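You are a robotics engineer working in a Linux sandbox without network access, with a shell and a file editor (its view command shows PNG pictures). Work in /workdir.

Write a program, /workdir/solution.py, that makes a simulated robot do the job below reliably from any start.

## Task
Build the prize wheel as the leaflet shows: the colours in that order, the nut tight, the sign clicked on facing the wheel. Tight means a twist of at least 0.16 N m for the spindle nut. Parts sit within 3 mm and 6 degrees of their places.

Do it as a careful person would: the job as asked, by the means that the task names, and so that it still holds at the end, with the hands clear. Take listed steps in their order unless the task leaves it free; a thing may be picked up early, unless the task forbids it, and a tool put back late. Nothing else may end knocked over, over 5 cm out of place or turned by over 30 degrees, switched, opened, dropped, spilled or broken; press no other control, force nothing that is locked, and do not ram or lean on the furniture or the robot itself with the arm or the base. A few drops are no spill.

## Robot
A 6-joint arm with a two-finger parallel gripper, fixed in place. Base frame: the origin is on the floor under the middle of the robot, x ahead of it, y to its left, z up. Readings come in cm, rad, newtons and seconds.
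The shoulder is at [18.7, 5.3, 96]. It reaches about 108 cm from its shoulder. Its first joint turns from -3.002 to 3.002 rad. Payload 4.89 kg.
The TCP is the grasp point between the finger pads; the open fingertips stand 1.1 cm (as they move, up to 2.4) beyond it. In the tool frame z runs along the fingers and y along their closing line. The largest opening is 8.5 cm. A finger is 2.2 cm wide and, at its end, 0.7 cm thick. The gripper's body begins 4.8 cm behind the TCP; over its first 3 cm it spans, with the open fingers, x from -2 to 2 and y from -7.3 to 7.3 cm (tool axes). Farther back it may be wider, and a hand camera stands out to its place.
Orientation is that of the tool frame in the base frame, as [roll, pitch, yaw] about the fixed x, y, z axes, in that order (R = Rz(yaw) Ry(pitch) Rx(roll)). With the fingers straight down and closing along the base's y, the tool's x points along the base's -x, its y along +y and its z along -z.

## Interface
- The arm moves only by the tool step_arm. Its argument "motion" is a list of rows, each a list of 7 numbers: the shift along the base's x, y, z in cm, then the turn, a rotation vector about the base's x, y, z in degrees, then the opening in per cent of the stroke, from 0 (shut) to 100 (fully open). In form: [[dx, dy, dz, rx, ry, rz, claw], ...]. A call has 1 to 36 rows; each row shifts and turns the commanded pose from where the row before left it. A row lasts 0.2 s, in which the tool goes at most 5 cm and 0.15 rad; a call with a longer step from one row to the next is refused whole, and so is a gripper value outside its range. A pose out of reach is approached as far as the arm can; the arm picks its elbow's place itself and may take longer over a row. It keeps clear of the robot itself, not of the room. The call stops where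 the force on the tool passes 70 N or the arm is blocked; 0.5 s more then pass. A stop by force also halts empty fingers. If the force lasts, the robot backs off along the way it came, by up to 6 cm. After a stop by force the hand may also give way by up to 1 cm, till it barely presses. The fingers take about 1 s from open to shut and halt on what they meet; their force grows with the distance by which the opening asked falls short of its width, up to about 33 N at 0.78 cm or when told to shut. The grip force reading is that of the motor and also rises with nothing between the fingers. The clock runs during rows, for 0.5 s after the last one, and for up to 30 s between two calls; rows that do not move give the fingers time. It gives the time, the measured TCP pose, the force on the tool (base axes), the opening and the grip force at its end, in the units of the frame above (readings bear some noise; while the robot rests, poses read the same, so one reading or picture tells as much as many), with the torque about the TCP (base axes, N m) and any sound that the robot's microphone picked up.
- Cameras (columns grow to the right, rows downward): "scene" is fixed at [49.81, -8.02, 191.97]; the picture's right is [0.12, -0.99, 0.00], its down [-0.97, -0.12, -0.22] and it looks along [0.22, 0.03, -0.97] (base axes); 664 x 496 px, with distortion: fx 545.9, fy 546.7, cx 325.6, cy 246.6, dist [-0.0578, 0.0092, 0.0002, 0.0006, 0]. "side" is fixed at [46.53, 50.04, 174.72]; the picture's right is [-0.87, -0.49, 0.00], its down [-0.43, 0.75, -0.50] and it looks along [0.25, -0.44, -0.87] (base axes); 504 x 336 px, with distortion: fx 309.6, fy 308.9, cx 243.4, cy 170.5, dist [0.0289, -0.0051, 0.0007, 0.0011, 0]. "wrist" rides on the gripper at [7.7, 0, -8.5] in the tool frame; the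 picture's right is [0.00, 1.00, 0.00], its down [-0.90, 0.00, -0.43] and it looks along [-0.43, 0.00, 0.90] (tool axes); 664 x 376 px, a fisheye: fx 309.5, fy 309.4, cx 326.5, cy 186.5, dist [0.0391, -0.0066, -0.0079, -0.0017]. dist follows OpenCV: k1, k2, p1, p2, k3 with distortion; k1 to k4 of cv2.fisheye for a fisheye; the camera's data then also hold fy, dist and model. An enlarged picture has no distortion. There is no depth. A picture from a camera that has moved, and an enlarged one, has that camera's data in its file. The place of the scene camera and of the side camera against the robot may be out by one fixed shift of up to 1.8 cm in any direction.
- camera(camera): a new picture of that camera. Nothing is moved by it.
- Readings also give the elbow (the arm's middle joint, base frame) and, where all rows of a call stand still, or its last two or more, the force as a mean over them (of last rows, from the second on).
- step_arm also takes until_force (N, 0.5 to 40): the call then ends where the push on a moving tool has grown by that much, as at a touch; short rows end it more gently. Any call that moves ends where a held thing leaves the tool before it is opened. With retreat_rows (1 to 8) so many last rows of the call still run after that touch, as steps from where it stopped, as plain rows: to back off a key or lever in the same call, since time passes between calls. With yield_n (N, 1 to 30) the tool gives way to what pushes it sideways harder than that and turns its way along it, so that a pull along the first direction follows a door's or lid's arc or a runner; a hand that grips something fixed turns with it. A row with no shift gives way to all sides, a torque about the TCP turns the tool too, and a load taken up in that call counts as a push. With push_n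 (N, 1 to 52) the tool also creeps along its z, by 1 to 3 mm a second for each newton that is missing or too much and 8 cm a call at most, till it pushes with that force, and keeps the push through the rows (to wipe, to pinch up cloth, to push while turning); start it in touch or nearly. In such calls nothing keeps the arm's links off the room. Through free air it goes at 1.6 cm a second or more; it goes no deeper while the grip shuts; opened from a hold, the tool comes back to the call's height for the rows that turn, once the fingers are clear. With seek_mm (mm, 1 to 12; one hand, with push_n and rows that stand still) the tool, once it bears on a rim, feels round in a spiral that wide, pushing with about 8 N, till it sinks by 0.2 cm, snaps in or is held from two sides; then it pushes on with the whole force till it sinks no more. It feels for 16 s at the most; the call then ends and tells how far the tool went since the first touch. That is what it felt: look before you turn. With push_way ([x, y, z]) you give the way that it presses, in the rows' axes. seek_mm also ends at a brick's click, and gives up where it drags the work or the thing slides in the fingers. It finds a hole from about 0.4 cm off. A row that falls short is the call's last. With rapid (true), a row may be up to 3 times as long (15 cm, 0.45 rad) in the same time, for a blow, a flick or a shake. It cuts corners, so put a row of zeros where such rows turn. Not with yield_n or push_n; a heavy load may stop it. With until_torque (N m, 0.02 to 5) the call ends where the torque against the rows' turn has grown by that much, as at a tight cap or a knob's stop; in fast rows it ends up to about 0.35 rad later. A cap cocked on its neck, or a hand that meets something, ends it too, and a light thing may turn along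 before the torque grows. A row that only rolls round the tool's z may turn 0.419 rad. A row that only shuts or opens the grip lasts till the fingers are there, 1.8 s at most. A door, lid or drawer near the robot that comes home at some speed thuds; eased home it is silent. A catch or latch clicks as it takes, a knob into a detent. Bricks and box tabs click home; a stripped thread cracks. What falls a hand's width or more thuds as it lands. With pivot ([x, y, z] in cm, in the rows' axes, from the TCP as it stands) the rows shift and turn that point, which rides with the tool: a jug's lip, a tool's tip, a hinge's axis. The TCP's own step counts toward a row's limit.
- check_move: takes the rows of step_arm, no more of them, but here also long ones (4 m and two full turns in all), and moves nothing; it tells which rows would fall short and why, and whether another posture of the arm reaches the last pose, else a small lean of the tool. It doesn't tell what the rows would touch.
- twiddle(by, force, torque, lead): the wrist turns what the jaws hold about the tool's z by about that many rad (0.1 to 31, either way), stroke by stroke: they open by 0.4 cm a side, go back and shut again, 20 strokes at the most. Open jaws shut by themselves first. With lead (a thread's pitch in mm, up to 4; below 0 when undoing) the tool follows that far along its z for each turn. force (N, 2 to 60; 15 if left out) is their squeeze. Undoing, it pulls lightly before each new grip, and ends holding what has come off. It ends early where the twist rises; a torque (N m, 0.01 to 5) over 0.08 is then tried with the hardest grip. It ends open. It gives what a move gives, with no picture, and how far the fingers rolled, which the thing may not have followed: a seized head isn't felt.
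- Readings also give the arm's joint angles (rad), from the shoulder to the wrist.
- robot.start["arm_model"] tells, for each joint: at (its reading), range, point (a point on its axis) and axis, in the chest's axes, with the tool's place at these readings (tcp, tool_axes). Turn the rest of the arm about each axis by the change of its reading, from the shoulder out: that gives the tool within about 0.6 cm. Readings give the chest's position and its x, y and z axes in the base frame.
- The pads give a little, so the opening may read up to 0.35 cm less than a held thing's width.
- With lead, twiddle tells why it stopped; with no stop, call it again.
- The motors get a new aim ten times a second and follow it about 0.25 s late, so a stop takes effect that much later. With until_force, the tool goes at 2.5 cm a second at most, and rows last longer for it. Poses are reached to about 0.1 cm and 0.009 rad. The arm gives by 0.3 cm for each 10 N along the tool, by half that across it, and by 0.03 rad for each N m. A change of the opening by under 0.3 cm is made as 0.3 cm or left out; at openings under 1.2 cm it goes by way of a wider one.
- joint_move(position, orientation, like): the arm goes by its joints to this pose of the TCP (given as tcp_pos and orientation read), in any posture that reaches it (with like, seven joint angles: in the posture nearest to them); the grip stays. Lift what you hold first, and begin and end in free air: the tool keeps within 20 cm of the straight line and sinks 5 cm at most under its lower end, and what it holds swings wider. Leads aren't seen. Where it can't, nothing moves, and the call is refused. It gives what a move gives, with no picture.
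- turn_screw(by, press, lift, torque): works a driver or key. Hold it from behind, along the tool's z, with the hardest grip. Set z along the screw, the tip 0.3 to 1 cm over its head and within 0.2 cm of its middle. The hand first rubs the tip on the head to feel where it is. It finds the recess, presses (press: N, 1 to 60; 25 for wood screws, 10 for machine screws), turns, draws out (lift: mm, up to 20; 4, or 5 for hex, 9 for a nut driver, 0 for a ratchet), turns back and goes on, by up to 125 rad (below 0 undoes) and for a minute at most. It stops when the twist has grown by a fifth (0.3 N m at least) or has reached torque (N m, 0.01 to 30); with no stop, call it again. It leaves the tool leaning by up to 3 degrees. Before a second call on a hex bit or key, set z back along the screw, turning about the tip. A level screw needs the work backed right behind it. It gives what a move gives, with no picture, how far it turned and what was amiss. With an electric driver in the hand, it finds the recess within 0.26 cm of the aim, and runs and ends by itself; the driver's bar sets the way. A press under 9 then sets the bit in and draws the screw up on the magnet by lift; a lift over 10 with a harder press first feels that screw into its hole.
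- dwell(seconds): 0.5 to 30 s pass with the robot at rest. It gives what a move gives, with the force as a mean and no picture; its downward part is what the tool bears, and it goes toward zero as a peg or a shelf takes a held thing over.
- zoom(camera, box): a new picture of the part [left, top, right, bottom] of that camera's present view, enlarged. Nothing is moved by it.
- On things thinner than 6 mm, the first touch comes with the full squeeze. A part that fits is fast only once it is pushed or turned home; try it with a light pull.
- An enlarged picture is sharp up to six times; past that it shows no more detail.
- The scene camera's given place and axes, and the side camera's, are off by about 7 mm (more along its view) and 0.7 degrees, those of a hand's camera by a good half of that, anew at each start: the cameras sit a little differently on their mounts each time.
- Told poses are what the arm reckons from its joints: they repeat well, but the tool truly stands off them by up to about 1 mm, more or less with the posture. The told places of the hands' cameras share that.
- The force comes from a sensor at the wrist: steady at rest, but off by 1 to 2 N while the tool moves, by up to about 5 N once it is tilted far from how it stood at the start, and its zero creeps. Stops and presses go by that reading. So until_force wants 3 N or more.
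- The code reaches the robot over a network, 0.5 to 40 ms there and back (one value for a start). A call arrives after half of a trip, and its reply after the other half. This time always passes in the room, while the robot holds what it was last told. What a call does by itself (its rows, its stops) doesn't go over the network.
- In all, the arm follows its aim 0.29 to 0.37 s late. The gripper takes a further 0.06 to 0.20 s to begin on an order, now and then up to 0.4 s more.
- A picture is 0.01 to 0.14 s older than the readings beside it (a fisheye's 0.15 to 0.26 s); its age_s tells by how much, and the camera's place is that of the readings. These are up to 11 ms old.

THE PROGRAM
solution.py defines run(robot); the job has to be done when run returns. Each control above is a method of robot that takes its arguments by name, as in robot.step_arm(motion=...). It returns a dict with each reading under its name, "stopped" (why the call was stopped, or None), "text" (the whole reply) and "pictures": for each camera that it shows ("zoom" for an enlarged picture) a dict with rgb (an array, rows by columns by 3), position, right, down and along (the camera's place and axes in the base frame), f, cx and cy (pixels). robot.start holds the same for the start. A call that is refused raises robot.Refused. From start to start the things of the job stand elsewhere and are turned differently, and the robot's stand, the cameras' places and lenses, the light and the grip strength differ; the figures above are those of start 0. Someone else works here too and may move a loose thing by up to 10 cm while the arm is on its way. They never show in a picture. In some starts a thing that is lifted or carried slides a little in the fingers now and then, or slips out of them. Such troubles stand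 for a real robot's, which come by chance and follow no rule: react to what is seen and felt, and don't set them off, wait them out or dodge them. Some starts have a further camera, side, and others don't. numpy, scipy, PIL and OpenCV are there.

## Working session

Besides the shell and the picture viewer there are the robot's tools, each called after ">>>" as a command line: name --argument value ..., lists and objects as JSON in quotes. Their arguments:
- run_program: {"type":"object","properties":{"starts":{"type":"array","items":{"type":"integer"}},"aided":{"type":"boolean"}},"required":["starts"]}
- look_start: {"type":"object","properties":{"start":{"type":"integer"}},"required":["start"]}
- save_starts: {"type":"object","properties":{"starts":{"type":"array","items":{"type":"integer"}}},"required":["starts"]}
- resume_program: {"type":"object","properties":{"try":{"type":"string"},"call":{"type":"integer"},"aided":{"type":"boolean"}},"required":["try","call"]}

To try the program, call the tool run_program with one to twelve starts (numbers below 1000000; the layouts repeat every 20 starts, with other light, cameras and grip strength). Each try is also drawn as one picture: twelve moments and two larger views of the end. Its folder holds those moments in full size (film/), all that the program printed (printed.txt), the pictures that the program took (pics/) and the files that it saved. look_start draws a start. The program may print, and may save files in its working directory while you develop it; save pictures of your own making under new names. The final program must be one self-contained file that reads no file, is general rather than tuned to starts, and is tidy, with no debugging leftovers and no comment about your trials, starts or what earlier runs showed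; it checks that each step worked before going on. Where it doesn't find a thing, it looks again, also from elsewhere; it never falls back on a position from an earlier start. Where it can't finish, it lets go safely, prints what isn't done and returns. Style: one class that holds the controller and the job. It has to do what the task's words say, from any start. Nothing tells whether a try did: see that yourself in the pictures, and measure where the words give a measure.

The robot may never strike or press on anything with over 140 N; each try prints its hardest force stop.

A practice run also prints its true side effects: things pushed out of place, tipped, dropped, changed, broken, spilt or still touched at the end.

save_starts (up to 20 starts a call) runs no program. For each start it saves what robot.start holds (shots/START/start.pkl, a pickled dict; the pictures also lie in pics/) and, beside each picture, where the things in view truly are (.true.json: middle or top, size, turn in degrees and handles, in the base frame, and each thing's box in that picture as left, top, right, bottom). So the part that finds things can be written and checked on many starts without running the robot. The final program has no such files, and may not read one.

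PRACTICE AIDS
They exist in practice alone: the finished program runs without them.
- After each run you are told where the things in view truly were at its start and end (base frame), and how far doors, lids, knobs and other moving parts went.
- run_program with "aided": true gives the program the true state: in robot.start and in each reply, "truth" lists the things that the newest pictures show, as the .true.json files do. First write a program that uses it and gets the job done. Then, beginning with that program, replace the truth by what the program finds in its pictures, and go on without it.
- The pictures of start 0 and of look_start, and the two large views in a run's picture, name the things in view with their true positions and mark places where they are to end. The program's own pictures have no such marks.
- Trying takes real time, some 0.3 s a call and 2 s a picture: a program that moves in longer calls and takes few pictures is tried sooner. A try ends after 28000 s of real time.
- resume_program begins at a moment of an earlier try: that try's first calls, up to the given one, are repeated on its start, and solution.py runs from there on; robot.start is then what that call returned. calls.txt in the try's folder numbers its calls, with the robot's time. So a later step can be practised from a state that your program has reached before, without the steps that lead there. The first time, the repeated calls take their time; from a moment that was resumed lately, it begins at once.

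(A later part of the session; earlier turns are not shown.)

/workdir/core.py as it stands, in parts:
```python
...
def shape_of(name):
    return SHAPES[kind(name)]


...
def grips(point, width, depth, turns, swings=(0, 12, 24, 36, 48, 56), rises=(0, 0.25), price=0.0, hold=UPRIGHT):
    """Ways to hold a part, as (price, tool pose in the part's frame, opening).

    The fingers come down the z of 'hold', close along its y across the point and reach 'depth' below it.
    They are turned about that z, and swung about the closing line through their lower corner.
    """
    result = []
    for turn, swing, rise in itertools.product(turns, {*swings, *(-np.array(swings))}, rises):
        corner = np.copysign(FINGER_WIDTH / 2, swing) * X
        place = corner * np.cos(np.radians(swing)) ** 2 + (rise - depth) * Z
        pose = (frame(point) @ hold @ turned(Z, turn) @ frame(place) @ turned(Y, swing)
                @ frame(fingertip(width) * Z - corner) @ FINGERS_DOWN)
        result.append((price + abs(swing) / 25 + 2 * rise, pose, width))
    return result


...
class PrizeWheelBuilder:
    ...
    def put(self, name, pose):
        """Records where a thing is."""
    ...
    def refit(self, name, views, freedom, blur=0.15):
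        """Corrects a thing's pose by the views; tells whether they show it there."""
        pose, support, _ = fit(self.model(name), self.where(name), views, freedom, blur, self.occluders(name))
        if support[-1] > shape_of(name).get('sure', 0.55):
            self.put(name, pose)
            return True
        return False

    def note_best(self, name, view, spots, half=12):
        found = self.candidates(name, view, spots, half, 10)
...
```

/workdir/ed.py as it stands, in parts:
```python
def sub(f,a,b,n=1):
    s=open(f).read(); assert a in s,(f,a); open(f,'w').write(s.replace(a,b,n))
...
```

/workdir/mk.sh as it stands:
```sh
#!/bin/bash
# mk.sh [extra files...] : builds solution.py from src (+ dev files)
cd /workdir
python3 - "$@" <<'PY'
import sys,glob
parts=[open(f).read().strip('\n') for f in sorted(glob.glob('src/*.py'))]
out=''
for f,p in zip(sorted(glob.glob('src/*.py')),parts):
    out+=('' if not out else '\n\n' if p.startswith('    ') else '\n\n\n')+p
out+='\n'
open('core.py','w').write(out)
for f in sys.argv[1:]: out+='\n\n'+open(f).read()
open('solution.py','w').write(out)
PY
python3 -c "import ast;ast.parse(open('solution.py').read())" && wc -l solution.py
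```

```bash
cd /workdir && cat src/60_*.py src/70_*.py
```

```text
    # ------------------------------------------------------------ choosing a grip

    def grip_cost(self, pose, grip, solids, margin):
        """What speaks against having the fingers round a part that has this pose; infinite if they can't be."""
        tool, width = pose @ grip[1], grip[2]
        opened = min(width + margin, STROKE)
        if tool[2, 2] > -0.4 or min(self.clearance(tool, gap, solids) for gap in (width, opened)) < 0.08:
            return np.inf
        if min(self.clearance(shifted(tool, away), opened, solids) for away in (-4 * tool[:3, 2], 5 * Z)) < 0.3:
            return np.inf
        room = self.clearance(shifted(tool, 0.55 * Z), min(opened + 0.3, STROKE), solids)
        return 4 * max(0.7 - room, 0) + angle(-tool[:3, 2], Z) / 40 + 0.05 * self.posture(tool)[0][5] ** 2

    def best_grip(self, name, pose, goals, firm):
        """The cheapest grip that takes a part from a pose to one of the priced goals, as (cost, grip, goal)."""
        solids, best = self.solids([name]), (np.inf, None, None)
        ups = np.reshape([goal[2, :3] for _, goal in goals], (-1, 3))
        for grip in sorted(GRIPS[kind(name)], key=lambda grip: grip[0]):
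            cost = grip[0] * (1 if firm else 0.3)
            if cost >= best[0] or (firm and grip[0] >= MAKESHIFT):
                break
            usable = (ups @ grip[1][:3, 2] < -0.4) & (np.abs(ups @ grip[1][:3, 1]) < 0.6)
            cost += self.grip_cost(pose, grip, solids, 1.4) if usable.any() else np.inf
            for price, goal in itertools.compress(goals, usable):
                if cost + price < best[0]:
                    total = cost + price + self.grip_cost(goal, grip, solids, 0.9)
                    best = (total, grip, goal) if total < best[0] else best
        return best

    def free_spots(self, name):
        """The best clear place for a part on each board."""
        radius, others, spots = shape_of(name)['radius'], self.solids([name, *BOARDS]), []
        half = np.maximum(SHAPES['board']['hull'].max(0)[:2] - radius - 1.5, 0)
        grid = [(x, y, 0.9) for x in np.linspace(-half[0], half[0], 11) for y in np.linspace(-half[1], half[1], 9)]
        for board in BOARDS:
            points = apply(self.where(board), grid)
            room = np.min([distances(points + up * Z, others, 24) for up in (0.5, 3)], 0) - radius
            stretch = np.linalg.norm((points - self.shoulder)[:, :2], axis=1)
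            best = np.argmax(np.minimum(room, 10) - 20 * (room < 0.3) - np.abs(stretch - 46) / 5)
            spots += [points[best]] if room[best] > 0.3 else []
        return spots

    def stopovers(self, name, rests, goals, firm):
        """Priced poses on a board from which a new grip takes the part on to one of the goals."""
        shape = shape_of(name)
        poses = [resting(shape, rest, spot, yaw)
                 for spot in self.free_spots(name) for rest in rests for yaw in range(0, 360, 30)]
        priced = sorted(((self.best_grip(name, pose, goals, firm)[0], pose) for pose in poses), key=lambda e: e[0])
        spins = range(0, 360, shape['period'] or 30) if abs(rests[0][2, 2]) < 0.9 else [0]
        return [(price, pose @ turned(Z, spin)) for price, pose in priced if price < np.inf for spin in spins]

    def plan(self, name):
        """A grip, the pose to take the part to, and whether that is its seat or a stop on the way."""
        pose, carrier = self.where(name), self.where(SEATS[kind(name)][0])
        goals = [(0, carrier @ seat) for seat in self.seats_for(name)]
        _, grip, goal = self.best_grip(name, pose, goals, True)
        if grip:
            return grip, goal, True
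        for stage, rests in enumerate([[UPRIGHT], *STAGES[kind(name)]]):
            goals = self.stopovers(name, rests, goals, stage == 0)
            _, grip, goal = self.best_grip(name, pose, goals, False)
            if grip:
                return grip, goal, False
        raise RuntimeError(f'there is no way to grip the {name}')

    def nearest_rest(self, name):
        """The part's present axes, tipped the least way that lets it lie on a level top."""
        pose = self.where(name)
        leans = [tilt(rest) for rest in shape_of(name)['rests'][:2]]
        lean = np.radians(min(leans, key=lambda lean: abs(lean - tilt(pose))))
        pose = aligned(pose, np.sin(lean) * unit(pose[:3, 2] * [1, 1, 0]) + np.cos(lean) * Z, pose[:3, 3])
        return shifted(pose, -pose[:3, 3])

    # ------------------------------------------------------------ picking and placing

    def grab(self, name, grip, views):
        """Closes the fingers on a part, after a last look at it."""
        _, grasp, width = grip
        opened = min(width + 1.4, STROKE)
        self.set_gap(opened)
        tool = self.where(name) @ grasp
        self.travel(shifted(tool, -4 * tool[:3, 2]))
        last_look = self.snapshot(self.middle(name), shape_of(name)['radius'] + 1)
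        if not self.refit(name, [*views, last_look], (0.3, 0.3, 5, 5)):
            raise RuntimeError(f'the {name} has been moved')
        tool = self.where(name) @ grasp
        if self.move([shifted(tool, -3 * tool[:3, 2]), tool], pace=0.5, until_force=6):
            self.move([shifted(self.aim, 0.15 * Z)])
        met = np.linalg.norm(self.aim[:3, 3] - tool[:3, 3]) > 0.45
        if not met:
            self.set_gap(0)
        if met or not -0.45 < self.gap() - width < 0.25:
            self.set_gap(opened)
            self.move([shifted(self.aim, -4 * tool[:3, 2])], pace=1.5)
            raise RuntimeError(f'the fingers did not get round the {name}')
        self.held, self.grasp, self.width = name, inverse(self.where(name)) @ self.tool(), width

    def lift(self):
        """Draws the held part out from under the wheel, if need be, and raises it clear of what it sat on or in."""
        name, solids, points = self.held, self.solids(), apply(self.aim, self.load_balls()[:, :3])
        out = np.zeros(3)
        if 'wheel' in self.seats:
            own = apply(inverse(self.where('wheel')), points)
            overhang = RIM['radius'] + 0.3 - np.hypot(*own[own[:, 2] < 0, :2].T).min(initial=99)
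            if overhang > 0:
                out = overhang * unit((self.middle(name) - self.middle('wheel')) * [1, 1, 0]) + 0.1 * Z
        rise = next((rise for rise in np.arange(2.5, 10, 0.5) if points[:, 2].min() + rise > self.table + 3.3
                     and distances(points + out + rise * Z, solids, 2).min() > 1), 10)
        if self.move([shifted(self.aim, out), shifted(self.aim, out + rise * Z)], pace=0.5, until_force=12):
            self.release()
            raise RuntimeError(f'the {name} is caught on something')

    def measure_load(self):
        """Measures how the held part sits in the fingers. Its depth in them is changed on good evidence only."""
        name = self.held
        shape, pose = shape_of(name), self.where(name)
        view = self.snapshot(self.middle(name), min(shape['radius'] + 1.2, 6.5))
        kept, support, _ = fit(shape, pose, [view], (0.15, 0.02, 0.7, 4), 0.15)
        starts = [nudged(pose, np.r_[0, 0, -drop, np.radians(swing) * self.tool()[:3, 1]], self.tool()[:3, 3])
                  for drop in (0, 0.6, 1.2) for swing in (0, -4, 4, -12, 12)]
        slid, better, _ = max((fit(shape, start, [view], (0.3, 0.4, 8, 8), 0.2) for start in starts),
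                              key=lambda result: result[1][0])
        if max(support[0], better[0]) < 0.5:
            raise RuntimeError(f'the {name} does not sit in the fingers as it should')
        self.put(name, slid if better[0] > support[0] + 0.1 else kept)

    def release(self):
        """Lets go of the held part and lifts the fingers off it."""
        if self.held:
            self.poses[self.held], self.held = self.where(self.held), None
        self.set_gap(self.width + 1.0)
        closing = self.aim[:3, 1]
        self.move([shifted(self.aim, 4.5 * unit(Z - closing[2] * closing))], pace=1.5, rest=3)

    def set_down(self, goal):
        """Stands or lays the held part at a pose on a board and lets go."""
        self.travel(shifted(goal @ self.grasp, 2.5 * Z))
        self.measure_load()
        self.move([shifted(goal @ self.grasp, 1.0 * Z)], pace=1)
        self.press(1.6, 3, 0.2)
        self.release()

    def set_aside(self):
        """Puts the held part down at a free place, or else where it was taken from."""
        name, rest = self.held, self.nearest_rest(self.held)
        goals = [resting(shape_of(name), rest, spot, yaw) for spot in self.free_spots(name) for yaw in range(0, 360, 30)]
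        solids = self.solids()
        goal = max([self.poses[name], *goals], key=lambda goal: min(
            self.clearance(shifted(goal @ self.grasp, Z), self.width + 1, solids), 1.0)
            - angle(-(goal @ self.grasp)[:3, 2], Z) / 90 - 0.5 * (goal is self.poses[name]))
        self.travel(shifted(goal @ self.grasp, 3 * Z))
        self.press(4, 3)
        self.release()

    # ------------------------------------------------------------ fitting a part

    def seats_for(self, name):
        """The poses, in its carrier's frame, that a part may have in the finished wheel."""
        carrier, place, _, _ = SEATS[kind(name)]
        if name in WEDGES:
            yaws = [-45 * self.order.index(name)]
        elif carrier == 'post':
            yaws = [90 * round(heading((inverse(self.where('post')) @ self.where('foot'))[:3, 0]) / 90)]
        elif name == 'wheel':
            yaws = [0]
        else:
            yaws = range(0, 360, shape_of(name)['period'] or 15)
        return [frame(place) @ turned(Z, yaw) for yaw in yaws]

    def track(self, name, views):
        """Measures a carrier anew: the foot on the table, the wheel in its spin or the post in its socket."""
        pose, shape, others = self.where(name), self.model(name), self.occluders(name)
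        if name != 'foot':
            pose = self.where('foot') @ frame(SEATS[name][1]) @ turned(Z, heading(self.seats[name][1][:3, 0]))
        freedom = {'foot': (0.3, 0.002, 0.02, 3), 'wheel': (0.2, 0.02, 0.5, 6), 'post': (0.05, 0.003, 0.03, 0.5)}[name]
        fits = [fit(shape, pose @ turned(Z, spin), views, freedom, 0.2, others)
                for spin in (np.arange(-22.5, 22.5, 4.5) if name == 'wheel' else [0])]
        pose, support, _ = max(fits, key=lambda result: result[1].sum())
        if support.min() < shape.get('sure', 0.5):
            return False
        if name == 'wheel':
            pose = max((pose @ turned(Z, 45 * k) for k in range(8)), key=lambda spun: sum(
                colour_match(wedge, spun @ self.seats[wedge][1], views[0]) for wedge in self.riders(name))
                - 0.5 * np.linalg.norm(turn_between(pose, spun)) ** 0.2)
        self.put(name, pose)
        return True

    def sight(self, name, seat):
        """Holds the part over its place, but out of the camera's way, and measures both."""
        carrier, _, entry, _ = SEATS[kind(name)]
        goal = self.where(carrier) @ seat
        aside = {'wheel': 13, 'wedge': 0, 'arrow': 6}.get(kind(name), 2.5)
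        for share, turn in itertools.product((1, 0.8), (0, 30, -30, 60, -60, 90, -90, 135, -135, 180)):
            tool = goal @ turned(Z, turn) @ self.grasp
            tool = shifted(tool, (max(entry, 2.0) + 1.8) * Z - share * aside * unit(tool[:3, 0] * [1, 1, 0]))
            if self.clearance(tool, self.gap(), self.solids(), load=self.load_balls()) > 1 and self.route(tool):
                break
        self.travel(tool)
        self.measure_load()
        spot, radius = (self.middle('post'), 6) if carrier == 'post' else (self.where(carrier)[:3, 3] + 2 * Z, 12)
        if not self.track(carrier, [self.snapshot(spot, radius)]):
            self.set_aside()
            self.locate('foot')
            raise RuntimeError(f'the {carrier} was not where it had been')

    def shortfall(self, name, seat):
        """How far the held part is above the height to which a push can take it."""
        goal = self.where(SEATS[kind(name)][0]) @ seat
        return self.where(name)[2, 3] - goal[2, 3] - (THREAD if name == 'nut' else 0)

    def press(self, depth, force, pace=0.3):
        """Moves down by up to 'depth', till the push has grown to the force."""
        return self.move([shifted(self.aim, -depth * Z)], pace=pace, rest=1, until_force=force)

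    def push_home(self, name, seat):
        """Pushes the held part down into its seat, feeling for the hole where it bears on a rim."""
        push, slack = SEATS[kind(name)][3], {'sign': 0.4, 'wedge': 0.0}.get(kind(name), 0.15)
        self.press(self.shortfall(name, seat) + 0.4, 5)
        for feeling in (False, True, False, True, True) if push else ():
            if self.shortfall(name, seat) < slack:
                break
            if feeling:
                self.move([], rest=3, push_n=push, seek_mm=3, push_way=[0, 0, -1])
            else:
                self.press(self.shortfall(name, seat) + 0.7, push, 0.2)
        if self.shortfall(name, seat) > slack + 0.12:
            return False
        for force in CLICK_PUSHES if name == 'sign' else ():
            if name not in self.fastened:
                self.press(2.8, force, 0.15)
        self.put(name, self.where(SEATS[kind(name)][0]) @ seat @ frame(THREAD * (name == 'nut') * Z))
        return True

    def insert(self, name, seat):
        """Takes the held part to its seat."""
        carrier, _, entry, _ = SEATS[kind(name)]
        for aside in (0, 0.1, -0.1):
            self.sight(name, seat)
            tool = self.where(carrier) @ seat @ frame((aside, POCKET_PLAY * (name in WEDGES), 0)) @ self.grasp
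            if name == 'nut' and angle(-tool[:3, 2], Z) > 5:
                break
            self.travel(shifted(tool, (entry + 1.0) * Z))
            if self.push_home(name, seat):
                return
            if self.shortfall(name, seat) < entry - 0.5 and carrier != 'wheel':
                return
            self.lift()
        raise RuntimeError(f'the {name} does not go into its place')

    def tighten(self):
        """Screws the held nut down till the twist asked for is reached twice running."""
        self.poses['nut'], self.held, stops = self.where('nut'), None, 0
        for _ in range(8):
            reply = self.note(self.robot.twiddle(by=15, force=15, torque=NUT_TWIST, lead=PITCH_MM))
            stops = stops + 1 if 'twist' in (reply['stopped'] or '') else 0
            if stops == 2:
                self.fastened.add('nut')
                break
        self.aim = self.tool()
        self.poses['nut'] = self.aim @ inverse(self.grasp)
    # ------------------------------------------------------------ the job

    def name_the_sides(self, name):
        """Settles which way round a part counts where its shape alone doesn't tell."""
        pose = self.where(name)
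        if name in ('collar', 'arrow') and tilt(pose) > 90:
            self.put(name, nudged(pose, np.r_[0, 0, 0, np.pi * pose[:3, 1]], self.middle(name)))
        elif name == 'wheel' and self.nearest_seat(name)[1] > 1:
            self.put(name, pose @ turned(Z, -45 * round(heading(pose[:3, 1]) / 45)))
        elif name == 'sign' and tilt(pose) < 45:
            yaw = wrapped(heading(pose[:3, 1]) - heading(self.middle(name) - self.shoulder), 180)
            view = self.look_at(self.middle(name), 5.5, 20, 26, yaw)
            sees_front = apply(inverse(pose), view['camera'][:3, 3])[1] < 0
            if (lettering(view, pose) > 0.04) != sees_front:
                self.put(name, pose @ turned(Z, 180))

    def nearest_seat(self, name):
        """The seat that a part is nearest to, and its distance aside, its height over it and its turn."""
        own, middle = inverse(self.where(SEATS[kind(name)][0])) @ self.where(name), shape_of(name)['middle']
        seat = min(self.seats_for(name), key=lambda seat: np.linalg.norm(turn_between(own, seat)))
        if name in ON_SPINDLE:
            seat = frame(seat[:3, 3]) @ turned(Z, heading(own[:3, 0]))
        off = apply(own, middle) - apply(seat, middle)
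        return seat, np.hypot(*off[:2]), off[2], np.degrees(np.linalg.norm(turn_between(own, seat)))

    def try_seat(self, name, views):
        """Near its seat a part's edges can be mixed up with its neighbours', so the seat itself is tried too."""
        seat, aside, _, turn = self.nearest_seat(name)
        if aside < 1 and turn < 15:
            shape, others = shape_of(name), self.occluders(name)
            starts = self.where(SEATS[kind(name)][0]) @ seat, self.where(name)
            seated, found = (fit(shape, start, views, (0.05, 0.02, 0.7, 1.5), 0.06, others) for start in starts)
            if seated[1].mean() > found[1].mean() - 0.06:
                self.put(name, seated[0])

    def step(self, name):
        """Looks at a part and takes it one step nearer to its place; tells whether it was there already."""
        carrier, _, entry, _ = SEATS[kind(name)]
        views = self.locate(name)
        if carrier != 'foot' and np.linalg.norm(self.middle(name) - self.middle(carrier)) < 8:
            self.track(carrier, views)
        self.name_the_sides(name)
        self.try_seat(name, views)
        seat, aside, above, turn = self.nearest_seat(name)
        if np.hypot(aside, above) < 0.27 and turn < 5 and (name in self.fastened or name not in ('nut', 'sign')):
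            self.seats[name] = carrier, seat
            return True
        if name not in WEDGES and aside < 0.4 and above < entry - 0.3 and turn < 8:
            grip = self.best_grip(name, self.where(name), [(0, self.where(name))], True)[1]
            if grip is None:
                raise RuntimeError(f'there is no way to grip the {name}')
            self.grab(name, grip, views)
            self.push_home(name, seat)
        else:
            grip, goal, final = self.plan(name)
            self.grab(name, grip, views)
            self.lift()
            if not final:
                self.set_down(goal)
                return False
            self.insert(name, inverse(self.where(carrier)) @ goal)
        if name == 'nut':
            self.tighten()
        self.release()
        return False

    def true_up(self):
        """Turns the wheel by a peg till the first colour is at the pointer; tells whether it was there already."""
        views = [self.look_at(self.middle('wheel'), 12, 27)]
        if not self.track('wheel', views):
            self.locate('foot')
            return False
        off, axle = heading(self.seats['wheel'][1][:3, 0]), self.where('wheel')[:3, 3]
        if abs(off) < 3:
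            return True
        for name in sorted(self.order, key=lambda name: -np.linalg.norm(self.middle(name) - self.middle('post'))):
            grip = self.best_grip(name, self.where(name), [(0, self.where(name))], True)[1]
            if grip:
                self.grab(name, grip, views)
                self.held, start = None, self.aim
                turns = np.radians(np.linspace(0, np.clip(-off, -25, 25), 6))
                self.move([nudged(start, np.r_[0, 0, 0, turn * Z], axle) for turn in turns], pace=0.4, until_force=8)
                self.put('wheel', self.aim @ inverse(start) @ self.where('wheel'))
                self.release()
                break
        return False

    def recover(self):
        """Frees the hand after a setback."""
        self.unsure = True
        try:
            if self.held:
                self.set_aside()
            else:
                self.move([shifted(self.aim, 3 * Z)], pace=1)
        except (RuntimeError, self.robot.Refused) as trouble:
            print(f'Setback: {trouble}.')
            if self.held:
                self.press(self.aim[2, 3] - self.table, 4, 0.5)
                self.release()

    def persist(self, action, tries):
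        """Repeats an action till it reports success."""
        for _ in range(tries):
            try:
                if action():
                    return True
            except (RuntimeError, self.robot.Refused) as trouble:
                print(f'Setback: {trouble}.')
                self.recover()
        return False

    def build(self):
        """Does the job and returns what isn't done."""
        if not self.persist(self.survey, 3):
            return 'the parts and the leaflet could not be made out, so nothing is built'
        parts = ['collar', 'wheel', *self.order, 'cover', 'nut', 'post', 'arrow', 'sign']
        for done, name in enumerate(parts):
            if not self.persist(lambda: self.step(name), 14):
                return 'not fitted: ' + ', '.join(parts[done:])
        if not self.persist(self.true_up, 10):
            return f'the wheel is not turned with {self.order[0]} at the pointer'
        return None

    def stand_clear(self):
        self.travel(turned(Z, -78) @ shifted(FINGERS_DOWN, [46, 0, self.table + 36]))
        return True


def run(robot):
    builder = PrizeWheelBuilder(robot)
    missing = builder.build()
    builder.persist(builder.stand_clear, 2)
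    print(f'Not done: {missing}.' if missing else 'The prize wheel is built.')
```

```bash
cd /workdir && cat dev.py drop.py ed.py rs.sh lv.py l2.sh e0.py e22.py; ls runs | tail -30
```

```text
import pickle, time
TN={'prize wheel foot':'foot','spinning wheel':'wheel','bearing collar':'collar','hub cover':'cover','spindle nut':'nut','pointer post':'post','pointer arrow':'arrow','prize wheel sign':'sign',**{c+' prize wedge':c for c in WEDGES}}
np.set_printoptions(precision=2,suppress=True,linewidth=200)
LOG=open('log.txt','w')
def log(*a): print(*a,file=LOG,flush=True)
_print=print
def print(*a,**k):
    _print(*a,**k)
    if not k: log('***',*a)
class Spy:
    def __init__(s,r): s.r=r; s.start=r.start; s.Refused=r.Refused; s.n=0; s.truth={}; s.see(r.start); s.last=r.start
    def see(s,rep):
        for t in rep.get('truth') or []:
            if t['name'] in TN: s.truth[TN[t['name']]]=t
    def __getattr__(s,k):
        def call(**a):
            rep=getattr(s.r,k)(**a); s.n+=1; s.see(rep)
            if k not in('zoom','camera','check_move'):
                o={x:y for x,y in a.items() if x!='motion'}
                extra=' '.join(l for l in rep['text'].split('\n') if not l.startswith(STD)).replace('the force on the tool changed by as much as was asked; the commanded pose now lies on the row\'s line, as far along as the tool got','force')[:300]
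                if (o and o not in({'until_force':6},{'until_force':12})) or rep['stopped'] or extra:
                    log('   #%d'%s.n,k[:4],' '.join('%s=%s'%x for x in o.items() if x[0]!='push_way'),'p',np.array(rep['tcp_pos']),'f',np.array(rep['ft_force']),'gap',rep['finger_gap'],'|',extra)
            return rep
        return call
STD=('clock','tcp_pos','orientation','ft_force','torque','finger_','joint','elbow','chest','truth','mean force')
def log_(*a): _print(*a,file=LOG,flush=True)
log=log_
Core=PrizeWheelBuilder
class Dev(Core):
    def err(s,name):
        t=s.robot.truth.get(name)
        if not t or name not in s.poses: return ''
        return 'err %s tilt %.1f/%d'%(s.middle(name)-t['centre'],tilt(s.where(name)),t['tilt'])
    def snapshot(s,*a):
        s.view=super().snapshot(*a); return s.view
    def shot(s,tag,name,view=None):
        view=view or s.view
        im=np.clip(view['image'],0,255).astype(np.uint8).copy()
        if name in s.poses:
            for x,y in project(view,seen_edges(s.model(name),s.where(name),view,s.occluders(name))[0]): cv2.circle(im,(int(round(x)),int(round(y))),1,(255,0,255),-1)
        cv2.imwrite('d%03d_%s_%s.jpg'%(s.robot.n,tag,name.replace(' ','')),im[...,::-1])
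    def refit(s,name,views,freedom,blur=0.15):
        before=s.where(name); sup=fit(s.model(name),before,views,freedom,blur,s.occluders(name))[1]
        ok=super().refit(name,views,freedom,blur); s.shot('refit',name)
        if not ok or sup[-1]<.7: log('  #%d refit'%s.robot.n,name,ok,sup,s.err(name))
        return ok
    def measure_load(s):
        name=s.held; before=s.where(name)
        try: super().measure_load()
        finally:
            s.shot('load',name); sup=[fit(shape_of(name),p,[s.view],(1e-3,)*4,0.02)[1][0] for p in (before,s.where(name))]
            log('  #%d load'%s.robot.n,name,np.array(sup),'moved',s.middle(name)-apply(before,shape_of(name)['middle']),np.degrees(turn_between(before,s.where(name))).round(1),s.err(name))
    def track(s,name,views):
        before=s.where(name); ok=super().track(name,views); s.shot('track',name)
        sup=fit(s.model(name),s.where(name),views,(1e-3,)*4,0.02,s.occluders(name))[1]
        log('  #%d track'%s.robot.n,name,ok,sup,'moved',s.where(name)[:3,3]-before[:3,3],np.degrees(turn_between(before,s.where(name))).round(1),s.err(name))
        return ok
    def recognise(s,name,view,spot,half):
        ok=super().recognise(name,view,spot,half)
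        if not ok or half>2.5: log('  #%d recognise'%s.robot.n,name,ok,spot,half,s.err(name)); s.shot('rec',name,view)
        return ok
    def hunt(s,name,views,spot,half):
        t0=time.time(); ok=super().hunt(name,views,spot,half); log('  #%d hunt'%s.robot.n,name,ok,s.err(name),'%.0fs'%(time.time()-t0)); s.shot('hunt',name,views[0]); return ok
    def settle(s,*a):
        r=super().settle(*a); s.score=r[0]; return r
    def locate(s,name):
        v=super().locate(name); s.shot('loc',name)
        near=''
        if name!='foot':
            n=s.nearest_seat(name)[1:]
            if n[0]<3: near='aside %.2f above %.2f turn %.1f'%n
        log('  #%d located'%s.robot.n,name,'%.2f'%s.score,s.middle(name).round(1),s.err(name),near)
        return v
    def name_the_sides(s,name):
        super().name_the_sides(name)
        if name=='sign' and tilt(s.where(name))<45: s.shot('face',name); log('  lettering %.3f yaw %.0f true %s'%(lettering(s.view,s.where(name)),heading(s.where(name)[:3,0]),s.robot.truth.get(name,{}).get('yaw')))
    def try_seat(s,name,views):
        seat,aside,above,turn=s.nearest_seat(name)
        if aside<1:
            sup=[fit(shape_of(name),p,views,(0.05, 0.02, 0.7, 1.5),0.06,s.occluders(name))[1].mean() for p in (s.where(SEATS[kind(name)][0])@seat,s.where(name))]
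        super().try_seat(name,views)
        if aside<1: log('  seat',name,np.array(sup),'before',np.array([aside,above,turn]),'after',np.array(s.nearest_seat(name)[1:]))
    def plan(s,name):
        t0=time.time(); g,goal,final=super().plan(name)
        if g[0]>.8 or not final: log('  plan',name,final,'price %.2f width %.2f tool tilt %.0f -> %.0f  %.1fs'%(g[0],g[2],angle(-(s.where(name)@g[1])[:3,2],Z),angle(-(goal@g[1])[:3,2],Z),time.time()-t0),goal[:3,3])
        return g,goal,final
    def push_home(s,name,seat):
        ok=super().push_home(name,seat); log('  #%d pushed'%s.robot.n,name,ok,'short %.2f'%s.short); return ok
    def shortfall(s,*a):
        s.short=super().shortfall(*a); return s.short
    def true_up(s):
        s.dump(); r=super().true_up(); log('#%d true_up'%s.robot.n,r,'%.1f'%heading(s.seats['wheel'][1][:3,0])); return r
    def survey(s):
        super().survey(); log('#%d survey table %.2f'%(s.robot.n,s.table),s.order)
        for n in s.robot.truth:
            if n not in s.poses: log('   missing',n)
            elif np.linalg.norm(s.middle(n)-s.robot.truth[n]['centre'])>1.2: log('   ',n,s.err(n))
        return True
    def step(s,name):
        s.dump(); log('#%d step %s t=%.0f'%(s.robot.n,name,s.reading['clock']))
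        return super().step(name)
    def dump(s):
        s.lenses={k:dict(v,rgb=v['rgb'].shape) for k,v in s.robot.start['pictures'].items()}; s.last={k:v for k,v in s.reading.items() if k not in('pictures','truth')}
        pickle.dump({k:v for k,v in s.__dict__.items() if k not in('robot','reading','view','sides','rng')},open('state%03d.pkl'%s.robot.n,'wb'))
    def move(s,poses,pace=4.5,rest=2,**o):
        r=super().move(poses,pace,rest,**o); d=s.aim[:3,3]-s.tool()[:3,3]; a=np.degrees(turn_between(s.tool(),s.aim))
        if rest>=2 and not o and (np.linalg.norm(d)>.15 or np.linalg.norm(a)>.8): log('     #%d aim-tool'%s.robot.n,d,a,len(poses))
        return r
def begin(robot):
    spy=Spy(robot)
    if 'STATE' not in globals(): return Dev(spy)
    import base64
    st=pickle.loads(base64.b64decode(STATE)); b=Dev.__new__(Dev); b.width=0; b.fastened=set(); b.unsure=False; b.sides=itertools.cycle(VIEW_PAIRS); b.__dict__.update(st)
    b.robot=spy; spy.n=CALL; spy.start=dict(robot.start,pictures={k:dict(v,rgb=np.zeros(v['rgb'],np.uint8)) for k,v in st['lenses'].items()})
    if 'tcp_pos' not in robot.start: b.reading=st['last']
    else: b.reading=robot.start
    b.survey=lambda: True
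    step=b.step; b.__class__=type('Resumed',(Dev,),dict(survey=lambda s:True,step=lambda s,n: n in s.seats or Dev.step(s,n))); del b.survey
    return b
PrizeWheelBuilder=begin
import random
DROPPED=set(); CHANCE=globals().get('CHANCE',1.0)
_travel=Dev.travel
def travel(s,goal,rest=3):
    n=s.held
    if not hasattr(s,'rng'): s.rng=random.Random(int(1000*abs(s.robot.start['pictures']['scene']['position'][0])))
    if n and n not in DROPPED:
        DROPPED.add(n)
        if s.rng.random()<(CHANCE*.35 if n in WEDGES else CHANCE):
            path=s.route(goal)
            if path:
                k=max(1,int(len(path)*s.rng.random()**.6)); s.move(path[:k],rest=0)
                log('*** DROP',n,s.middle(n).round(1),'%d/%d'%(k,len(path)))
                s.robot.step_arm(motion=[[0,0,0,0,0,0,min(100,100*(s.width+1)/8.5)]])
                s.note(s.robot.step_arm(motion=[[0,0,0,0,0,0,0]]))
                log('*** not dropped')
    return _travel(s,goal,rest)
Dev.travel=travel
def sub(f,a,b,n=1):
    s=open(f).read(); assert a in s,(f,a); open(f,'w').write(s.replace(a,b,n))
def between(f,a,b,new):
    s=open(f).read(); i=s.index(a); j=s.index(b,i) if b else len(s); open(f,'w').write(s[:i]+new+s[j:])
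G,M,V,A,F,H,J=['src/%s.py'%n for n in('10_geometry','20_models','30_vision','40_arm','50_find','60_handle','70_job')]
#!/bin/bash
# rs.sh runs/NNN_startK CALL exp.py
cd /workdir
python3 -c "
import base64,sys
print('STATE=%r;CALL=%d'%(base64.b64encode(open('$1/state%03d.pkl'%int('$2'),'rb').read()),int('$2')))" > /tmp/state.py
./mk.sh /tmp/state.py dev.py $3
#!/usr/bin/env python3
# anomalies in dev logs
import sys,re,glob
import numpy as np
for d in sys.argv[1:]:
    print('=====',d)
    L=open(d+'/log.txt').read().split('\n'); steps={}
    for l in L:
        m=re.match(r'#(\d+) step (\w+) t',l)
        if m: steps.setdefault(m[2],[]).append(int(m[1])); continue
        show=l.startswith(('***','    ')) and not l.startswith('    #') or 'False' in l and 'plan sign' not in l or 'left the tool' in l or 'aim-tool' in l or 'limit' in l or 'thud' in l or 'missing' in l or 'blocked' in l
        m=re.search(r'err \[([^\]]*)\] tilt ([\d.]+)/(\d+)',l)
        if m and 'recognise' not in l:
            e=np.array(m[1].split(),float)
            if np.abs(e[:2]).max()>.17 or abs(e[2]+.06)>.2 or abs(float(m[2])-int(m[3]))>2.6: show=True
        m=re.search(r'load.*moved \[([^\]]*)\]',l)
        if m and np.abs(np.array(m[1].split(),float)).max()>.25: show=True
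        m=re.search(r'seat \w+ \[([^\]]*)\] before \[([^\]]*)\]',l)
        if m:
            a,b=(np.array(x.split(),float) for x in (m[1],m[2]))
            if a[0]<.62 or a[0]<a[1]-.04 or np.hypot(*b[:2])>.25 or b[2]>4.5: show=True
        if 'seek' in l: l=re.sub(r' p \[.*touch:','',l)[:75]; show=True
        if 'survey' in l and "['red', 'white', 'blue', 'yellow', 'green', 'pink', 'black', 'orange']" not in l: show=True
        if show: print(re.sub(r' +',' ',l)[:165])
    print('steps',{k:v for k,v in steps.items() if len(v)!=2})
grep -v -E '^   #[0-9]+ step until' $1/log.txt | sed 's/  */ /g' | cut -c1-${2:-150}

def run(robot):
    b=begin(robot); b.unsure=True
    name=[n for n in ['collar','wheel',*b.order,'cover','nut','post','arrow','sign'] if n not in b.seats][0]
    _print(name,b.persist(lambda:b.step(name),8))
018_start0
019_start0
020_start1
020_start2
020_start4
021_start1
021_start13
021_start5
021_start9
022_start13
023_start11
023_start13
023_start3
023_start6
023_start7
023_start8
024_start11
025_start6
026_start10
026_start12
026_start14
026_start15
027_start16
027_start17
027_start18
027_start19
028_start10
029_start12
030_start14
031_start15
```

```bash
cd /workdir && grep -n "refit" src/*.py dev.py && python3 - <<'E'
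from ed import *
sub(F,"""        if support[-1] > shape_of(name).get('sure', 0.55):
            self.put(name, pose)
            return True
        return False

    def note_best""","""        if support[-1] > 0.33:
            self.put(name, pose)
            return True
        return False

    def note_best""")
sub(M,"result.append((price + abs(swing) / 25 + 2 * rise, pose, width))","result.append((price + abs(swing) / 25 + 2 * rise, pose, width))")
E
./mk.sh dev.py
```

```text
src/50_find.py:153:    def refit(self, name, views, freedom, blur=0.15):
src/60_handle.py:84:        if not self.refit(name, [*views, last_look], (0.3, 0.3, 5, 5)):
dev.py:42:    def refit(s,name,views,freedom,blur=0.15):
dev.py:44:        ok=super().refit(name,views,freedom,blur); s.shot('refit',name)
dev.py:45:        if not ok or sup[-1]<.7: log('  #%d refit'%s.robot.n,name,ok,sup,s.err(name))
1681 solution.py
```

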